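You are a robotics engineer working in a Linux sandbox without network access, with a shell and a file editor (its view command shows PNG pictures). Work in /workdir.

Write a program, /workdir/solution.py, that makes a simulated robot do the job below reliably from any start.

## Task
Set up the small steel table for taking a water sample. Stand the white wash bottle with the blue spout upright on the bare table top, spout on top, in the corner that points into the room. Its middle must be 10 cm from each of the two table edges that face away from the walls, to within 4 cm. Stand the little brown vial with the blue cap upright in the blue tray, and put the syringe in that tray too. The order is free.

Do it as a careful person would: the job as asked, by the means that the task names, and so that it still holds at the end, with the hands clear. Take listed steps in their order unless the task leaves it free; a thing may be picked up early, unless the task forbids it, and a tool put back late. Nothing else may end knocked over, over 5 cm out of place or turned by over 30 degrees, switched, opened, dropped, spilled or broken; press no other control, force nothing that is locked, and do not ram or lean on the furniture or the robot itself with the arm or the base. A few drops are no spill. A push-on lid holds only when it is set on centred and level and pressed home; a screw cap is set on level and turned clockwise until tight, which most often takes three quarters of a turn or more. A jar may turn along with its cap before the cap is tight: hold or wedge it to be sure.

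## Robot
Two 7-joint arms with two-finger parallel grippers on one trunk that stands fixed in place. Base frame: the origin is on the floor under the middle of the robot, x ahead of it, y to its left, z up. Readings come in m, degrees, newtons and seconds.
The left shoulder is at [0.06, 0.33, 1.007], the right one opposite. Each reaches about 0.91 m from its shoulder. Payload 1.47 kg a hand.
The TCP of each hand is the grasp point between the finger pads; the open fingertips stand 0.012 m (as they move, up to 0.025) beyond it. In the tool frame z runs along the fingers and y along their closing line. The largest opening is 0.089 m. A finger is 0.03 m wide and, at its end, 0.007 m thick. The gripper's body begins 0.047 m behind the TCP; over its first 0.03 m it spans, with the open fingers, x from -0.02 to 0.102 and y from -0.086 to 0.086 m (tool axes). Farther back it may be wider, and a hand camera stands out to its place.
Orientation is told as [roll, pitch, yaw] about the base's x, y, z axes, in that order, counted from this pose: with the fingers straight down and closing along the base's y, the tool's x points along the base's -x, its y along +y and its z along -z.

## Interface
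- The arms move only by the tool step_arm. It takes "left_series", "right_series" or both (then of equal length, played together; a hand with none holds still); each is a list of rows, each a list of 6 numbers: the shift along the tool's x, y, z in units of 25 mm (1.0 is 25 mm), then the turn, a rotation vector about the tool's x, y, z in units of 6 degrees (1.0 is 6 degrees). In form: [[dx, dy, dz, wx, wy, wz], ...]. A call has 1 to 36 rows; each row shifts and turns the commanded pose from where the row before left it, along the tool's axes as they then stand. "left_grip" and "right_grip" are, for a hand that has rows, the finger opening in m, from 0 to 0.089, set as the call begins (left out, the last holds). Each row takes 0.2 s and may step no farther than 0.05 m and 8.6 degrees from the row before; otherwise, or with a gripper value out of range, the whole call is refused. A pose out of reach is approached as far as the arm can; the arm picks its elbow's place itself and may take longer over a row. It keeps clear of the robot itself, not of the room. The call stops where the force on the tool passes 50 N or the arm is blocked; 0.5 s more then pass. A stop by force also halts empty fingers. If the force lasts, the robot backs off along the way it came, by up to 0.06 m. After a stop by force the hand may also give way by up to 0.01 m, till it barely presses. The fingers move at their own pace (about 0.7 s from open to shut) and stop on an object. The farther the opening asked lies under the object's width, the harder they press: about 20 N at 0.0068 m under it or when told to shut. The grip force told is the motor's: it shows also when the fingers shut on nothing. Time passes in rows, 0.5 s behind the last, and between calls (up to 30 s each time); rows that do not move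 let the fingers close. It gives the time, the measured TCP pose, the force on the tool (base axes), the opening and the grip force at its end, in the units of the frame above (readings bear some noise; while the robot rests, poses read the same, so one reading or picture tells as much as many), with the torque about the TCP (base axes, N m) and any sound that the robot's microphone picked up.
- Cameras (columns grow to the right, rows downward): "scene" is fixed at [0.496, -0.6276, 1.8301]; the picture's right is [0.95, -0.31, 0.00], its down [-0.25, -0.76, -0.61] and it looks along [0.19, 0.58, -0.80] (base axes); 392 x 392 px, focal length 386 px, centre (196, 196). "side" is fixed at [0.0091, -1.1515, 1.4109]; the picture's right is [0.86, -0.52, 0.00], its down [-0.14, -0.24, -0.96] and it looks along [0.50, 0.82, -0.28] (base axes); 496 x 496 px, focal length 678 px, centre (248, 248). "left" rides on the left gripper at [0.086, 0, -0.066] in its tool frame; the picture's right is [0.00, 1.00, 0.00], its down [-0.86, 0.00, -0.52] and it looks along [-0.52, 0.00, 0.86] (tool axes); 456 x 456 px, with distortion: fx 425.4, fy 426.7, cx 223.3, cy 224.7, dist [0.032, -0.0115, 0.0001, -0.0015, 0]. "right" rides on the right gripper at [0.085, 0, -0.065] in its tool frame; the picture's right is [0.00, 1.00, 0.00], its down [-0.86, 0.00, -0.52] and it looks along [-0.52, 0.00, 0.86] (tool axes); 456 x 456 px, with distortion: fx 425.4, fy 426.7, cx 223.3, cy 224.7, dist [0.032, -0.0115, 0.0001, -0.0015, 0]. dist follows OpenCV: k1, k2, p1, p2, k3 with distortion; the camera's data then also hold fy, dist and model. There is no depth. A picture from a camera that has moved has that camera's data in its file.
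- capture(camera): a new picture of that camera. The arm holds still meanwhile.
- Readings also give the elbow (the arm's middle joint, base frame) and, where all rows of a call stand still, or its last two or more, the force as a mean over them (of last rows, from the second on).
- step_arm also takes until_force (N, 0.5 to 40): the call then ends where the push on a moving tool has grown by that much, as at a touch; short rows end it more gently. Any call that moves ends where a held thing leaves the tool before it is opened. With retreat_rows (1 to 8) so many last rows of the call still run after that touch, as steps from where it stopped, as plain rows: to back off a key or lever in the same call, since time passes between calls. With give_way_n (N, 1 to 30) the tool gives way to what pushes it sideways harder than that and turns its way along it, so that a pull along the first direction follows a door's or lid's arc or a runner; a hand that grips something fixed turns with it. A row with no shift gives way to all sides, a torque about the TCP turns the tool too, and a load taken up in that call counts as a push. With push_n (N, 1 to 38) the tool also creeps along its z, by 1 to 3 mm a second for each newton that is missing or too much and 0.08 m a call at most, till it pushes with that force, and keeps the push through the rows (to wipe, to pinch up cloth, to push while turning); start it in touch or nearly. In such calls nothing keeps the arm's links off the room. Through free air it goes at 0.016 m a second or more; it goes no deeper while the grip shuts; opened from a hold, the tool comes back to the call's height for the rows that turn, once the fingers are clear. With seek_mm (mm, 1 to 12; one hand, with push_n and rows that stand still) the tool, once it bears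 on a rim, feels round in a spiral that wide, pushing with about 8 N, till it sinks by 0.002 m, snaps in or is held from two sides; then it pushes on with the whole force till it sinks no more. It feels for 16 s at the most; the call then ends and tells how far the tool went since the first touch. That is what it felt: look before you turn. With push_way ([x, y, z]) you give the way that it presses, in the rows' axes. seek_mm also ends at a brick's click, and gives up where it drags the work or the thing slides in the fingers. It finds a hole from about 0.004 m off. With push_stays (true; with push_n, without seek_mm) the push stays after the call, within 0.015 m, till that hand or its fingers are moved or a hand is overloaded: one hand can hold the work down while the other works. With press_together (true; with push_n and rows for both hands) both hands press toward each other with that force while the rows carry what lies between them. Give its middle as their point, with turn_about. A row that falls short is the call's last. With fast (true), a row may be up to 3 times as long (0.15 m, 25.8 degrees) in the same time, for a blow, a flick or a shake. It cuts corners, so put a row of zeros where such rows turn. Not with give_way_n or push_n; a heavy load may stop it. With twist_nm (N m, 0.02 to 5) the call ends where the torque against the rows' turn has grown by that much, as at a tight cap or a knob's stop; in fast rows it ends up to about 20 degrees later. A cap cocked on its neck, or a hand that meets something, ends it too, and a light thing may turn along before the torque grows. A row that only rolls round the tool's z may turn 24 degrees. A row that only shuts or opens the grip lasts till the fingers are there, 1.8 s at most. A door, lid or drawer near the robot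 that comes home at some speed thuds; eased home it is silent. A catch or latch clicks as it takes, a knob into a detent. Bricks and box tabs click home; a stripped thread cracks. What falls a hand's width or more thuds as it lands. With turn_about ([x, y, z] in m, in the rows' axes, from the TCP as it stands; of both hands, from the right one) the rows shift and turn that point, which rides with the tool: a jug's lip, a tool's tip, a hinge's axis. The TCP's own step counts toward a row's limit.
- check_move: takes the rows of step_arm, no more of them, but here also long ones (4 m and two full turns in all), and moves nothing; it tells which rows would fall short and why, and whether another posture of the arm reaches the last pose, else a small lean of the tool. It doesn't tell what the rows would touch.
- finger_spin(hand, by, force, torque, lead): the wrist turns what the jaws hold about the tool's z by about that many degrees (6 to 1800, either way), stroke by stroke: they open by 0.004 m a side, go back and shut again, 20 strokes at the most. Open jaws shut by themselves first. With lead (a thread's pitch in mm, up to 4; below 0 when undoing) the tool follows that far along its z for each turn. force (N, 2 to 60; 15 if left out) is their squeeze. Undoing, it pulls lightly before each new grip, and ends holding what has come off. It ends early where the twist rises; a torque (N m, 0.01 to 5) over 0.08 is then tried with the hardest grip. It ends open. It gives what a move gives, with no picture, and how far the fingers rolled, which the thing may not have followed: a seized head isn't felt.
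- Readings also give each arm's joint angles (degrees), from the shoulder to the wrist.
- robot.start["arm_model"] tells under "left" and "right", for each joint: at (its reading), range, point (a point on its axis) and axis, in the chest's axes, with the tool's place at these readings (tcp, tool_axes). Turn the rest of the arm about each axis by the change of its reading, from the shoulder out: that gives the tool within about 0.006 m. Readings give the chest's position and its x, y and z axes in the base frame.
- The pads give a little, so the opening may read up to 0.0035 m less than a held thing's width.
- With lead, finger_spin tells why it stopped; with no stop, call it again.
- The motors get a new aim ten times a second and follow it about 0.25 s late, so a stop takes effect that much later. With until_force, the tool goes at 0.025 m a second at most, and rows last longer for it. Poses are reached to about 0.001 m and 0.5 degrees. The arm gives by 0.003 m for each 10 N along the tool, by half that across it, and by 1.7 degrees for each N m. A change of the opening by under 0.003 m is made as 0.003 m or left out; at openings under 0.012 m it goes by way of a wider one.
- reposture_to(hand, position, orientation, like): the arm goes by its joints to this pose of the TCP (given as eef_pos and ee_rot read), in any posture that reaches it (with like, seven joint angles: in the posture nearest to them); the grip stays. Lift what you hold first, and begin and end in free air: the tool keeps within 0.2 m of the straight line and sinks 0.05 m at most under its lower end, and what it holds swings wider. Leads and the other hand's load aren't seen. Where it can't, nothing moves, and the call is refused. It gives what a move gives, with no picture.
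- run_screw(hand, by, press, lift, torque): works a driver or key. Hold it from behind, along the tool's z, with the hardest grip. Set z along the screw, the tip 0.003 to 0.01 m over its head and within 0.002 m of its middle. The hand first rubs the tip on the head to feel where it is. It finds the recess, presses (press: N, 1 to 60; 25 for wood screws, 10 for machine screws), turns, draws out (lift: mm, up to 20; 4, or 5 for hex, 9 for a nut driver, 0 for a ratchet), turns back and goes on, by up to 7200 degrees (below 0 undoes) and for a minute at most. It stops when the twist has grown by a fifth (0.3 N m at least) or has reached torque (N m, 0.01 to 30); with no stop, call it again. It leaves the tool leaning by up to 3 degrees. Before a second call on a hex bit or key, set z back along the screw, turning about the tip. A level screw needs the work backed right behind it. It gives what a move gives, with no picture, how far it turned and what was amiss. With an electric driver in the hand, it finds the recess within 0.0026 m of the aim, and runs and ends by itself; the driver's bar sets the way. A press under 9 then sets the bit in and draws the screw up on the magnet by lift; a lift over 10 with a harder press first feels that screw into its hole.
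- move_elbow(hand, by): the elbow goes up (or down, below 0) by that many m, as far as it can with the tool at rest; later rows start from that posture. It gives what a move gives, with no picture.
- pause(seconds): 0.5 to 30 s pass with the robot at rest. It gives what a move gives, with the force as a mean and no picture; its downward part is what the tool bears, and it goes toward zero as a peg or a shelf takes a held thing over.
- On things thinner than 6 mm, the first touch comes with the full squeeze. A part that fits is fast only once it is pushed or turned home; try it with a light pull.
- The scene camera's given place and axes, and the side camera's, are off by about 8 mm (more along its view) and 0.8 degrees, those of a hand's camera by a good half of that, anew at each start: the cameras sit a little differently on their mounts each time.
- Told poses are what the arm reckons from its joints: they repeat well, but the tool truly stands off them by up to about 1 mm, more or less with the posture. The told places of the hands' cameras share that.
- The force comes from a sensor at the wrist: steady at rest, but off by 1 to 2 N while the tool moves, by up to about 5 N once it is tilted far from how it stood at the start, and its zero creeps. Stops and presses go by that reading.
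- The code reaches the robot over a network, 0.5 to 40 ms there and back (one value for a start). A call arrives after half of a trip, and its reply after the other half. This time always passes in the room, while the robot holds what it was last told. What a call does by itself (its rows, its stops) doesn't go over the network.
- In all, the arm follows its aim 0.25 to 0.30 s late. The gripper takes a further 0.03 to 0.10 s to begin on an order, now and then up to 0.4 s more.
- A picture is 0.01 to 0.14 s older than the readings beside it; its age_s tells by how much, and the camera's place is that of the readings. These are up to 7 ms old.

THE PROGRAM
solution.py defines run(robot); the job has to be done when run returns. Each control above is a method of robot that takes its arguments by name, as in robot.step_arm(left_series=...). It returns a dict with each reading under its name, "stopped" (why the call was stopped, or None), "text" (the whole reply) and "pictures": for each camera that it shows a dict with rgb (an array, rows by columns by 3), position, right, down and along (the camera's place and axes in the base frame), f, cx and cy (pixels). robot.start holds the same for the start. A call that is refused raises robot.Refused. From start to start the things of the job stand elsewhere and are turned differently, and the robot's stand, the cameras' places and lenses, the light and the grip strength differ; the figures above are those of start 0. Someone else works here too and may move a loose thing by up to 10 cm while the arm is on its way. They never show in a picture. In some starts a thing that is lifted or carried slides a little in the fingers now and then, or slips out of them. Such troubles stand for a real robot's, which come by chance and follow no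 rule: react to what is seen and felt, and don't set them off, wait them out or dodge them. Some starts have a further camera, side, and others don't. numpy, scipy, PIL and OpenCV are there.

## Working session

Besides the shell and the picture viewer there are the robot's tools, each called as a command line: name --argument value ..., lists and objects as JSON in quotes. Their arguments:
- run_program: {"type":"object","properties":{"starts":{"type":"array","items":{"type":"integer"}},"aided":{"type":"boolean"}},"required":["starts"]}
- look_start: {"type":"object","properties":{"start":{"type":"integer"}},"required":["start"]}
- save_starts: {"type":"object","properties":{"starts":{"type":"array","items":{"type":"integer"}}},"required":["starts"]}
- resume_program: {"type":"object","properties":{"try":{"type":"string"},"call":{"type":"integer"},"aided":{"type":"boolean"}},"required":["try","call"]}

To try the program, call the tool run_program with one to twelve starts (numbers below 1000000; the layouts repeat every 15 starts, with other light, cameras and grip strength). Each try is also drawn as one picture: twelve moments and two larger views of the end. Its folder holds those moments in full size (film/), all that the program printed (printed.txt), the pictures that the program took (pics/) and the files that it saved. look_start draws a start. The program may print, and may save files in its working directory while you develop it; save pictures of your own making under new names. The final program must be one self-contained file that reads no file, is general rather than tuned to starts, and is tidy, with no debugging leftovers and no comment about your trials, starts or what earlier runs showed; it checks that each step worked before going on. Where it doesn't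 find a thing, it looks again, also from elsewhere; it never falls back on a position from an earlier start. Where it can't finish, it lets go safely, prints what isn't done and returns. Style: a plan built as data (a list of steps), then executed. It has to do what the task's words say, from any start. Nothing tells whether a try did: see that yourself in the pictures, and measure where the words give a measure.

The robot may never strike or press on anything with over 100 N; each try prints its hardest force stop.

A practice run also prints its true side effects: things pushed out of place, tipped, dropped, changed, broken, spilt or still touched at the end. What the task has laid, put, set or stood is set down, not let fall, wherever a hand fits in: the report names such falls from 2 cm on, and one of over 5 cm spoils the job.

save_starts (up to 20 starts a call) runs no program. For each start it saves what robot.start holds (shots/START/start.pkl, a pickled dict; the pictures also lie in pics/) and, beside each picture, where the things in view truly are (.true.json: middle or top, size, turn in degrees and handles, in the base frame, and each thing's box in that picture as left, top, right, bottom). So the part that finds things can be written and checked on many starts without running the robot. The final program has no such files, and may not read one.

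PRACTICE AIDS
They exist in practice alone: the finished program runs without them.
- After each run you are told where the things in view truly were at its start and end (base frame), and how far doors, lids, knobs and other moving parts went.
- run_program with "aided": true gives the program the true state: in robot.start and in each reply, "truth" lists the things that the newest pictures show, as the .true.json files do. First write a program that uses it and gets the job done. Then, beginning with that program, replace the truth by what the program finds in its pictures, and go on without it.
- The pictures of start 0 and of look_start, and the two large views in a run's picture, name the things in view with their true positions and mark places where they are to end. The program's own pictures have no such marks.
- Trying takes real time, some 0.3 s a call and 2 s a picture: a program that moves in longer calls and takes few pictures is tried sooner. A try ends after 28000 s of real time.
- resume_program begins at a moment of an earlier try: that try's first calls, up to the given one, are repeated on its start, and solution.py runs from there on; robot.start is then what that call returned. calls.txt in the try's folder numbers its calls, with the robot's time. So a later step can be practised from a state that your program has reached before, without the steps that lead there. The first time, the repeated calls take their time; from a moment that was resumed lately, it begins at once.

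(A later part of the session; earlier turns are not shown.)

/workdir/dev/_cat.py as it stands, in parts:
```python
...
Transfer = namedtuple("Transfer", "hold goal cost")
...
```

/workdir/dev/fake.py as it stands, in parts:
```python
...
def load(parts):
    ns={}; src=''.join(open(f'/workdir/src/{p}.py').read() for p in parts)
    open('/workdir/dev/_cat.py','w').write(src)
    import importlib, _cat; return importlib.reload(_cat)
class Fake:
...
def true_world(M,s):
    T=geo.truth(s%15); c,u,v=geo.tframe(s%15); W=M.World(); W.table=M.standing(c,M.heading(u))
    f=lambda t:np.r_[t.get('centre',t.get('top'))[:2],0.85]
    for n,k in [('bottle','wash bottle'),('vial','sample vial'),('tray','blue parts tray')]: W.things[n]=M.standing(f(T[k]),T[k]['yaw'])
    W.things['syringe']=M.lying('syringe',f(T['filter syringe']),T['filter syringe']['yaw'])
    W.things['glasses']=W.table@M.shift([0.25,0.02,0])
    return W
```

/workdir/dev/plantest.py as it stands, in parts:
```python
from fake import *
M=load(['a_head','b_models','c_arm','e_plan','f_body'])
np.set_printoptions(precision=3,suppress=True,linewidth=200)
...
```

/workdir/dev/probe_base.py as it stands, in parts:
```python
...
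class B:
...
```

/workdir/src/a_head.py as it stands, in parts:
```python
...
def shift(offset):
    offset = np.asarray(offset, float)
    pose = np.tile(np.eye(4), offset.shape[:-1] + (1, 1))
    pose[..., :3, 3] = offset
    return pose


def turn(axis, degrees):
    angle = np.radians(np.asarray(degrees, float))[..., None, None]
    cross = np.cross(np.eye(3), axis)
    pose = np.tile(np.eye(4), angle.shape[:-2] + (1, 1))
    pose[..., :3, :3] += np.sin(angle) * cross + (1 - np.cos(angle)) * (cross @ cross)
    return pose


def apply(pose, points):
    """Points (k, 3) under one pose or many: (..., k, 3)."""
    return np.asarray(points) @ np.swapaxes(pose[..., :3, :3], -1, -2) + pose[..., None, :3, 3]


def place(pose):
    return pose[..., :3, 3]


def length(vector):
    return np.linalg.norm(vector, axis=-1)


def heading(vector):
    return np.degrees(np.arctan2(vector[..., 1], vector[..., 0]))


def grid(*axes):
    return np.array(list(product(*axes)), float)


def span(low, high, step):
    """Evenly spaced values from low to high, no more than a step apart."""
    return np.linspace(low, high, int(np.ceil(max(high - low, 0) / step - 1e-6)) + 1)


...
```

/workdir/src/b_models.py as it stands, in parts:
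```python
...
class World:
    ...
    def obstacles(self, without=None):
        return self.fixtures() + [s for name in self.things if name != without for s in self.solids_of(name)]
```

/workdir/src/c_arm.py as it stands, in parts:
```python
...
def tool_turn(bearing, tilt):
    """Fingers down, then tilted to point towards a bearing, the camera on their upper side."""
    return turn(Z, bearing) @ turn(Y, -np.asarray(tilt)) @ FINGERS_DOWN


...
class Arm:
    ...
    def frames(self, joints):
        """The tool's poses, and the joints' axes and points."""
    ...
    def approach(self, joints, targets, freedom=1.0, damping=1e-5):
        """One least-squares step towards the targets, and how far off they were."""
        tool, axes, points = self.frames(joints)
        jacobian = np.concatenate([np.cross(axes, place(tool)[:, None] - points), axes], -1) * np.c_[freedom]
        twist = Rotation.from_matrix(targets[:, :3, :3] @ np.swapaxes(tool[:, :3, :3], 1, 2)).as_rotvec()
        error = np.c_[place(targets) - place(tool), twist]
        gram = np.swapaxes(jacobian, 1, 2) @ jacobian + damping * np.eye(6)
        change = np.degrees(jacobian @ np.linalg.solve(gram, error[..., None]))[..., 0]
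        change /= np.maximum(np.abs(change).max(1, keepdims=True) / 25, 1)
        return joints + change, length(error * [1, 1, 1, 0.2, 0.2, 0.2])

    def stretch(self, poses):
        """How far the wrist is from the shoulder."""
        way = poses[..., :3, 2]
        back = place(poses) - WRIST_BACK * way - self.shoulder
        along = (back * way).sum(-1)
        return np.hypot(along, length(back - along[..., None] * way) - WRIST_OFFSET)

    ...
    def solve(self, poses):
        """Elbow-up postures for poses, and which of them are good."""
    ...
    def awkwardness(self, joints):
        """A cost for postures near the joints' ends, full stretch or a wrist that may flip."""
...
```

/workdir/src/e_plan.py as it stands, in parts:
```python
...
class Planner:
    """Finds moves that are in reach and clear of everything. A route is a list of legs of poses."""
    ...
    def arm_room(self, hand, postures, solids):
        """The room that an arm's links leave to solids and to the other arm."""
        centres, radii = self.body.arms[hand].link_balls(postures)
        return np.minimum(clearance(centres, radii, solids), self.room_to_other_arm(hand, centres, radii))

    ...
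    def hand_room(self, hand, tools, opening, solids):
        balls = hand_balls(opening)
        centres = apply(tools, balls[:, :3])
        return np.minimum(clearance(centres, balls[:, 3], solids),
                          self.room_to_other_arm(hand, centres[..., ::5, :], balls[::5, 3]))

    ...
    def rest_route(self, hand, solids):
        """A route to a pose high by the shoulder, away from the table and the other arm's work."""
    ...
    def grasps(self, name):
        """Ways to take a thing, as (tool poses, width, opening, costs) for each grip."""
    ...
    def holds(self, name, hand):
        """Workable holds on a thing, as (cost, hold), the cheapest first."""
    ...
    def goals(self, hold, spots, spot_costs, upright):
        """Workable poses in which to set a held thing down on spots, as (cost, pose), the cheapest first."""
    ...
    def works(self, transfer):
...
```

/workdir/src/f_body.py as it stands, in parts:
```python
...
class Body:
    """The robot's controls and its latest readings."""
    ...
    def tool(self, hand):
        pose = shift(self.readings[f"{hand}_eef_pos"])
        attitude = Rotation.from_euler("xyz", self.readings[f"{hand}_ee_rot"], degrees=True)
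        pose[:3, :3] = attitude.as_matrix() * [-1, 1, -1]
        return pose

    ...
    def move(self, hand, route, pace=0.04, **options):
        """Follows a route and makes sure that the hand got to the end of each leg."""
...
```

```bash
cd /workdir/dev; cat > dbg.py <<'E'
from fake import *
M=load(['a_head','b_models','c_arm','e_plan','f_body'])
np.set_printoptions(precision=3,suppress=True,linewidth=200)
for s in (0,1):
    R=Fake(M,s); B=M.Body(R); W=true_world(M,s); P=M.Planner(B,W)
    for h in M.HANDS: B.move(h,P.rest_route(h,W.obstacles()))
    for name in ['syringe','vial']:
      spots=M.apply(W.things['tray'],M.grid(M.span(-0.12,0.12,0.02),M.span(-0.07,0.07,0.0175),[M.TRAY_FLOOR])); costs=np.zeros(len(spots))
      print([len(g[0]) for g in P.grasps(name)])
      for h in M.HANDS:
        H=P.holds(name,h); print(s,name,h,len(H))
        seen=set()
        for c,hold in H:
            k=(round(hold.grasp[2,2],2),round(hold.grasp[2,0],2))
            if k in seen: continue
            seen.add(k); g=W.things[name]@hold.grasp
            G=P.goals(hold,spots,costs,name!='syringe')
            print('   ',round(c,2),'z',g[:3,2],'x',g[:3,0],hold.opening,len(G),G and round(G[0][0],2), G and P.works(M.Transfer(hold,G[0][1],0)))
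            if len(seen)>5: break
E
python3 dbg.py
```

```text
[78, 78, 78, 78, 78, 78]
0 syringe left 321
    0.19 z [ 0. -0. -1.] x [-0.276 -0.961  0.   ] 0.046 0 [] []
    0.22 z [ 0.048  0.167 -0.985] x [-0.271 -0.947 -0.174] 0.046 0 [] []
    0.32 z [ 0.  0. -1.] x [0.276 0.961 0.   ] 0.046 0 [] []
    0.33 z [-0.048 -0.167 -0.985] x [-0.271 -0.947  0.174] 0.046 0 [] []
    0.34 z [-0.048 -0.167 -0.985] x [ 0.271  0.947 -0.174] 0.046 0 [] []
    0.4 z [ 0.094  0.329 -0.94 ] x [-0.259 -0.903 -0.342] 0.046 0 [] []
0 syringe right 128
    0.04 z [ 0.  0. -1.] x [0.276 0.961 0.   ] 0.046 0 [] []
    0.3 z [-0.048 -0.167 -0.985] x [ 0.271  0.947 -0.174] 0.046 0 [] []
    0.33 z [ 0.048  0.167 -0.985] x [0.271 0.947 0.174] 0.046 0 [] []
    0.63 z [ 0. -0. -1.] x [-0.276 -0.961  0.   ] 0.046 0 [] []
    0.82 z [ 0.048  0.167 -0.985] x [-0.271 -0.947 -0.174] 0.046 0 [] []
    0.92 z [-0.048 -0.167 -0.985] x [-0.271 -0.947  0.174] 0.046 0 [] []
[288, 288]
0 vial left 13
    2.06 z [ 0.664 -0.664 -0.342] x [ 0.242 -0.242  0.94 ] 0.056999999999999995 0 [] []
    2.57 z [ 0.696 -0.696 -0.174] x [ 0.123 -0.123  0.985] 0.056999999999999995 0 [] []
    5.71 z [ 0.837 -0.224 -0.5  ] x [ 0.483 -0.129  0.866] 0.045 0 [] []
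0 vial right 81
    1.77 z [-0.    -0.342 -0.94 ] x [ 0.     0.94  -0.342] 0.056999999999999995 0 [] []
    2.36 z [-0.087 -0.15  -0.985] x [ 0.492  0.853 -0.174] 0.056999999999999995 0 [] []
    2.41 z [ 0.433 -0.25  -0.866] x [ 0.75  -0.433  0.5  ] 0.056999999999999995 0 [] []
    2.46 z [ 0.837  0.224 -0.5  ] x [0.483 0.129 0.866] 0.045 1 6.05 False
    2.51 z [ 0.908  0.243 -0.342] x [0.33  0.089 0.94 ] 0.045 0 [] []
    2.7 z [-0.    -0.643 -0.766] x [-0.    -0.766  0.643] 0.056999999999999995 1 1.83 True
[78, 78, 78, 78, 78, 78]
1 syringe left 8
    0.26 z [ 0.  0. -1.] x [ 0.788 -0.616  0.   ] 0.046 0 [] []
    0.76 z [ 0. -0. -1.] x [-0.788  0.616  0.   ] 0.046 0 [] []
1 syringe right 0
[288, 288]
1 vial left 418
    0.07 z [ 0.325 -0.106 -0.94 ] x [ 0.894 -0.29   0.342] 0.056999999999999995 0 [] []
    0.07 z [ 0.476 -0.155 -0.866] x [ 0.824 -0.268  0.5  ] 0.056999999999999995 0 [] []
    0.17 z [ 0.729 -0.237 -0.643] x [ 0.611 -0.199  0.766] 0.056999999999999995 0 [] []
    0.17 z [ 0.165 -0.054 -0.985] x [ 0.937 -0.304  0.174] 0.056999999999999995 0 [] []
    0.34 z [ 0.  0. -1.] x [ 0.951 -0.309  0.   ] 0.056999999999999995 0 [] []
    0.56 z [-0.165  0.054 -0.985] x [ 0.937 -0.304 -0.174] 0.056999999999999995 0 [] []
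1 vial right 104
    0.17 z [ 0.129  0.116 -0.985] x [0.732 0.659 0.174] 0.056999999999999995 0 [] []
    0.18 z [ 0.272  0.419 -0.866] x [0.472 0.726 0.5  ] 0.056999999999999995 0 [] []
    0.38 z [ 0.  0. -1.] x [0.743 0.669 0.   ] 0.056999999999999995 0 [] []
    0.93 z [-0.292  0.573 -0.766] x [-0.348  0.683  0.643] 0.056999999999999995 0 [] []
    1.18 z [-0.513  0.569 -0.643] x [-0.43   0.478  0.766] 0.056999999999999995 0 [] []
    1.65 z [ 0.698  0.629 -0.342] x [0.254 0.229 0.94 ] 0.056999999999999995 0 [] []
```

```bash
cd /workdir/dev; cat > dbg.py <<'E'
from fake import *
M=load(['a_head','b_models','c_arm','e_plan','f_body'])
np.set_printoptions(precision=3,suppress=True,linewidth=200)
s=1
R=Fake(M,s); B=M.Body(R); W=true_world(M,s); P=M.Planner(B,W)
for h in M.HANDS: B.move(h,P.rest_route(h,W.obstacles()))
for h in M.HANDS:
  arm=B.arms[h]
  for x,y in [(-0.1,0.04),(-0.08,0.0),(-0.08,0.03),(-0.1,-0.04)]:
    p=M.apply(W.things['tray'],[[x,y,0.055]])[0]
    for tilt in (30,40):
        T=(M.shift(p)@M.tool_turn(M.heading(p-arm.shoulder),tilt))[None]
        q,g=arm.solve(T)
        print(h,x,y,tilt,'rad',M.length((p-arm.shoulder)[:2]).round(3),arm.stretch(T),g,q.round(),arm.awkwardness(q),P.hand_room(h,T,0.057,W.obstacles()),P.arm_room(h,q,W.obstacles()))
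E
python3 dbg.py
```

```text
left -0.1 0.04 30 rad 0.764 [0.579] [ True] [[18. 43.  0. 77. -0. 30.  0.]] [0.] [-0.009] [0.09]
left -0.1 0.04 40 rad 0.764 [0.548] [False] [[18. 40.  6. 88.  5. 12. -1.]] [0.018] [-0.012] [0.081]
left -0.08 0.0 30 rad 0.807 [0.622] [ True] [[18. 55.  0. 56. -0. 39.  0.]] [0.221] [0.005] [0.079]
left -0.08 0.0 40 rad 0.807 [0.592] [False] [[18. 50.  1. 72.  1. 19. -0.]] [0.] [0.] [0.085]
left -0.08 0.03 30 rad 0.785 [0.6] [ True] [[17. 48.  0. 68. -0. 34.  0.]] [0.] [0.005] [0.081]
left -0.08 0.03 40 rad 0.785 [0.569] [False] [[17. 45.  2. 81.  2. 15. -0.]] [0.003] [0.001] [0.088]
left -0.1 -0.04 30 rad 0.826 [0.641] [ True] [[21. 64.  0. 40. -0. 46.  0.]] [0.75] [-0.01] [0.088]
left -0.1 -0.04 40 rad 0.826 [0.611] [False] [[21. 55.  0. 63.  0. 23. -0.]] [0.05] [-0.013] [0.089]
right -0.1 0.04 30 rad 0.845 [0.66] [False] [[31. 66.  0. 37. -0. 47. -0.]] [0.84] [-0.003] [0.151]
right -0.1 0.04 40 rad 0.845 [0.629] [ True] [[30. 61. -0. 51. -0. 28. -0.]] [0.374] [-0.005] [0.126]
right -0.08 0.0 30 rad 0.867 [0.682] [False] [[28. 72.  0. 27. -0. 52. -0.]] [1.022] [0.022] [0.16]
right -0.08 0.0 40 rad 0.867 [0.651] [False] [[28. 78.  0. 20. -0. 42. -0.]] [1.102] [0.012] [0.135]
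right -0.08 0.03 30 rad 0.865 [0.68] [False] [[30. 71.  0. 27. -0. 52. -0.]] [1.02] [0.004] [0.154]
right -0.08 0.03 40 rad 0.865 [0.65] [ True] [[30. 76. -0. 23. -0. 41. -0.]] [1.035] [0.002] [0.13]
right -0.1 -0.04 30 rad 0.851 [0.666] [False] [[25. 70.  0. 29. -0. 51. -0.]] [0.996] [-0.001] [0.162]
right -0.1 -0.04 40 rad 0.851 [0.635] [ True] [[25. 64. -0. 46. -0. 30. -0.]] [0.538] [-0.003] [0.146]
```

```bash
cd /workdir; python3 - <<'E'
s=open('src/c_arm.py').read()
s=s.replace("change = np.degrees(jacobian @ np.linalg.solve(gram, error[..., None]))[..., 0]","change = np.degrees(jacobian @ np.linalg.solve(gram, error[..., None]))[..., 0] * freedom")
open('src/c_arm.py','w').write(s)
E
cat src/a_head.py src/b_models.py src/c_arm.py src/f_body.py > solution.py; cat >> solution.py <<'E'
def rp(robot,B,h,q):
    T=B.arms[h].frames(np.array([q],float))[0][0]
    r=robot.reposture_to(hand=h,position=place(T).tolist(),orientation=Rotation.from_matrix(T[:3,:3]*[-1,1,-1]).as_euler('xyz',degrees=True).tolist(),like=list(map(float,q)))
    B.readings=r; print('rep',q,r[h+'_joint angles'],r['time'],r['stopped'],r['text'][:150].split('\n')[0], np.round(place(B.tool(h))-place(T),4))
def run(robot):
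    B=Body(robot)
    rp(robot,B,'right',[-30,-10,0,90,0,70,0])
    rp(robot,B,'right',[-10,20,0,80,0,50,0])
    T=B.tool('right')
    q=np.array([[-30.,25,45,80,-30,50,20]])
    for _ in range(20): q,e=B.arms['right'].approach(q,T[None],np.array([1,1,0.05,1,1,1,1]))
    rp(robot,B,'right',q[0].round(1).tolist())
    rp(robot,B,'right',[-10,20,0,80,0,50,0])
    T=B.tool('right')
    for d in np.arange(0.10,0.2,0.006):
        G=shift(d*turn(Z,-10)[:3,0])@T
        st=B.arms['right'].stretch(G)
        if st<0.63 or st>0.66: continue
        c=robot.check_move(right_series=[np.r_[place(np.linalg.inv(T)@G)/0.025,0,0,0].tolist()])
        print(round(st,4),c['text'][:200])
E
```

```text
(no output)
```

run_program --starts '[0]'

```text
start 0: the program ran to its end; ended at 8 s after 5 calls; force stops 0; side effects: none; picture: runs/005_start0/film.png
truly, at the start (base frame, m): sample vial middle [0.616, -0.151, 0.88], turned 45.0 degrees; blue parts tray top [0.816, -0.033, 0.854], turned 48.0 degrees; filter syringe middle [0.575, 0.06, 0.861], turned 74.0 degrees; wash bottle middle [0.645, -0.225, 0.965], turned -37.0 degrees; service table top [0.785, -0.064, 0.85], turned 135.0 degrees; water polisher flush button middle [0.433, 0.391, 1.06], slid to -0.0 (shut 0.0, open 0.003); water polisher power switch middle [0.346, 0.473, 1.06], turned to 90.0 degrees (shut 0.0, open 90.0)
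truly, at the end (base frame, m): sample vial middle [0.616, -0.151, 0.88], turned 45.0 degrees; blue parts tray top [0.816, -0.033, 0.854], turned 48.0 degrees; filter syringe middle [0.575, 0.06, 0.861], turned 74.0 degrees; wash bottle middle [0.645, -0.225, 0.965], turned -37.0 degrees; service table top [0.785, -0.064, 0.85], turned 135.0 degrees; water polisher flush button middle [0.433, 0.391, 1.06], slid to -0.0 (shut 0.0, open 0.003); safety glasses middle [0.964, -0.231, 0.872], turned 135.0 degrees; water polisher power switch middle [0.346, 0.473, 1.06], turned to 90.0 degrees (shut 0.0, open 90.0)
truly, parts that move: water polisher flush button slides from 0 (shut) to 3 (open) mm: -0 at the start, -0 to -0 on the way, -0 at the end; water polisher power switch turns from 0 (shut) to 90 (open) degrees: 90 at the start, 90 to 90 on the way, 90 at the end
rep [-30, -10, 0, 90, 0, 70, 0] [-28.7, -10.1, -1.2, 90.1, 0.0, 69.9, 0.0] 3.5 None time: 3.5 [-0.0002 -0.0005  0.0003]
rep [-10, 20, 0, 80, 0, 50, 0] [-9.9, 20.1, 0.0, 79.7, -0.3, 50.5, 0.3] 4.8 None time: 4.8 [-0.      0.0006  0.0001]
rep [-43.5, 26.0, 45.0, 78.6, -25.1, 53.7, 13.6] [-41.9, 25.3, 42.6, 78.7, -23.5, 53.4, 12.7] 6.4 None time: 6.4 [-0.0002 -0.0001 -0.0003]
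rep [-10, 20, 0, 80, 0, 50, 0] [-9.8, 19.9, -0.2, 80.2, 0.1, 49.7, -0.3] 8.0 None time: 8.0 [-0.      0.0001  0.0001]
0.6592 right hand would fall short: row 1 (row 1: the arm is stretched; short by 0.012 m and 0.0 degrees; no clear posture reaches the last pose from here; it does with the tool turned by [-3.0, -15.0, 0.0]
```

```bash
cd /workdir; ls runs/005_start0/film; python3 -c "
import cv2; im=cv2.imread('runs/005_start0/film.png'); print(im.shape)"
```

```text
00_0s.png
01_0s.png
02_0s.png
03_6s.png
04_6s.png
05_6s.png
06_6s.png
07_6s.png
08_6s.png
09_8s.png
10_8s.png
11_8s.png
(1000, 1280, 3)
```

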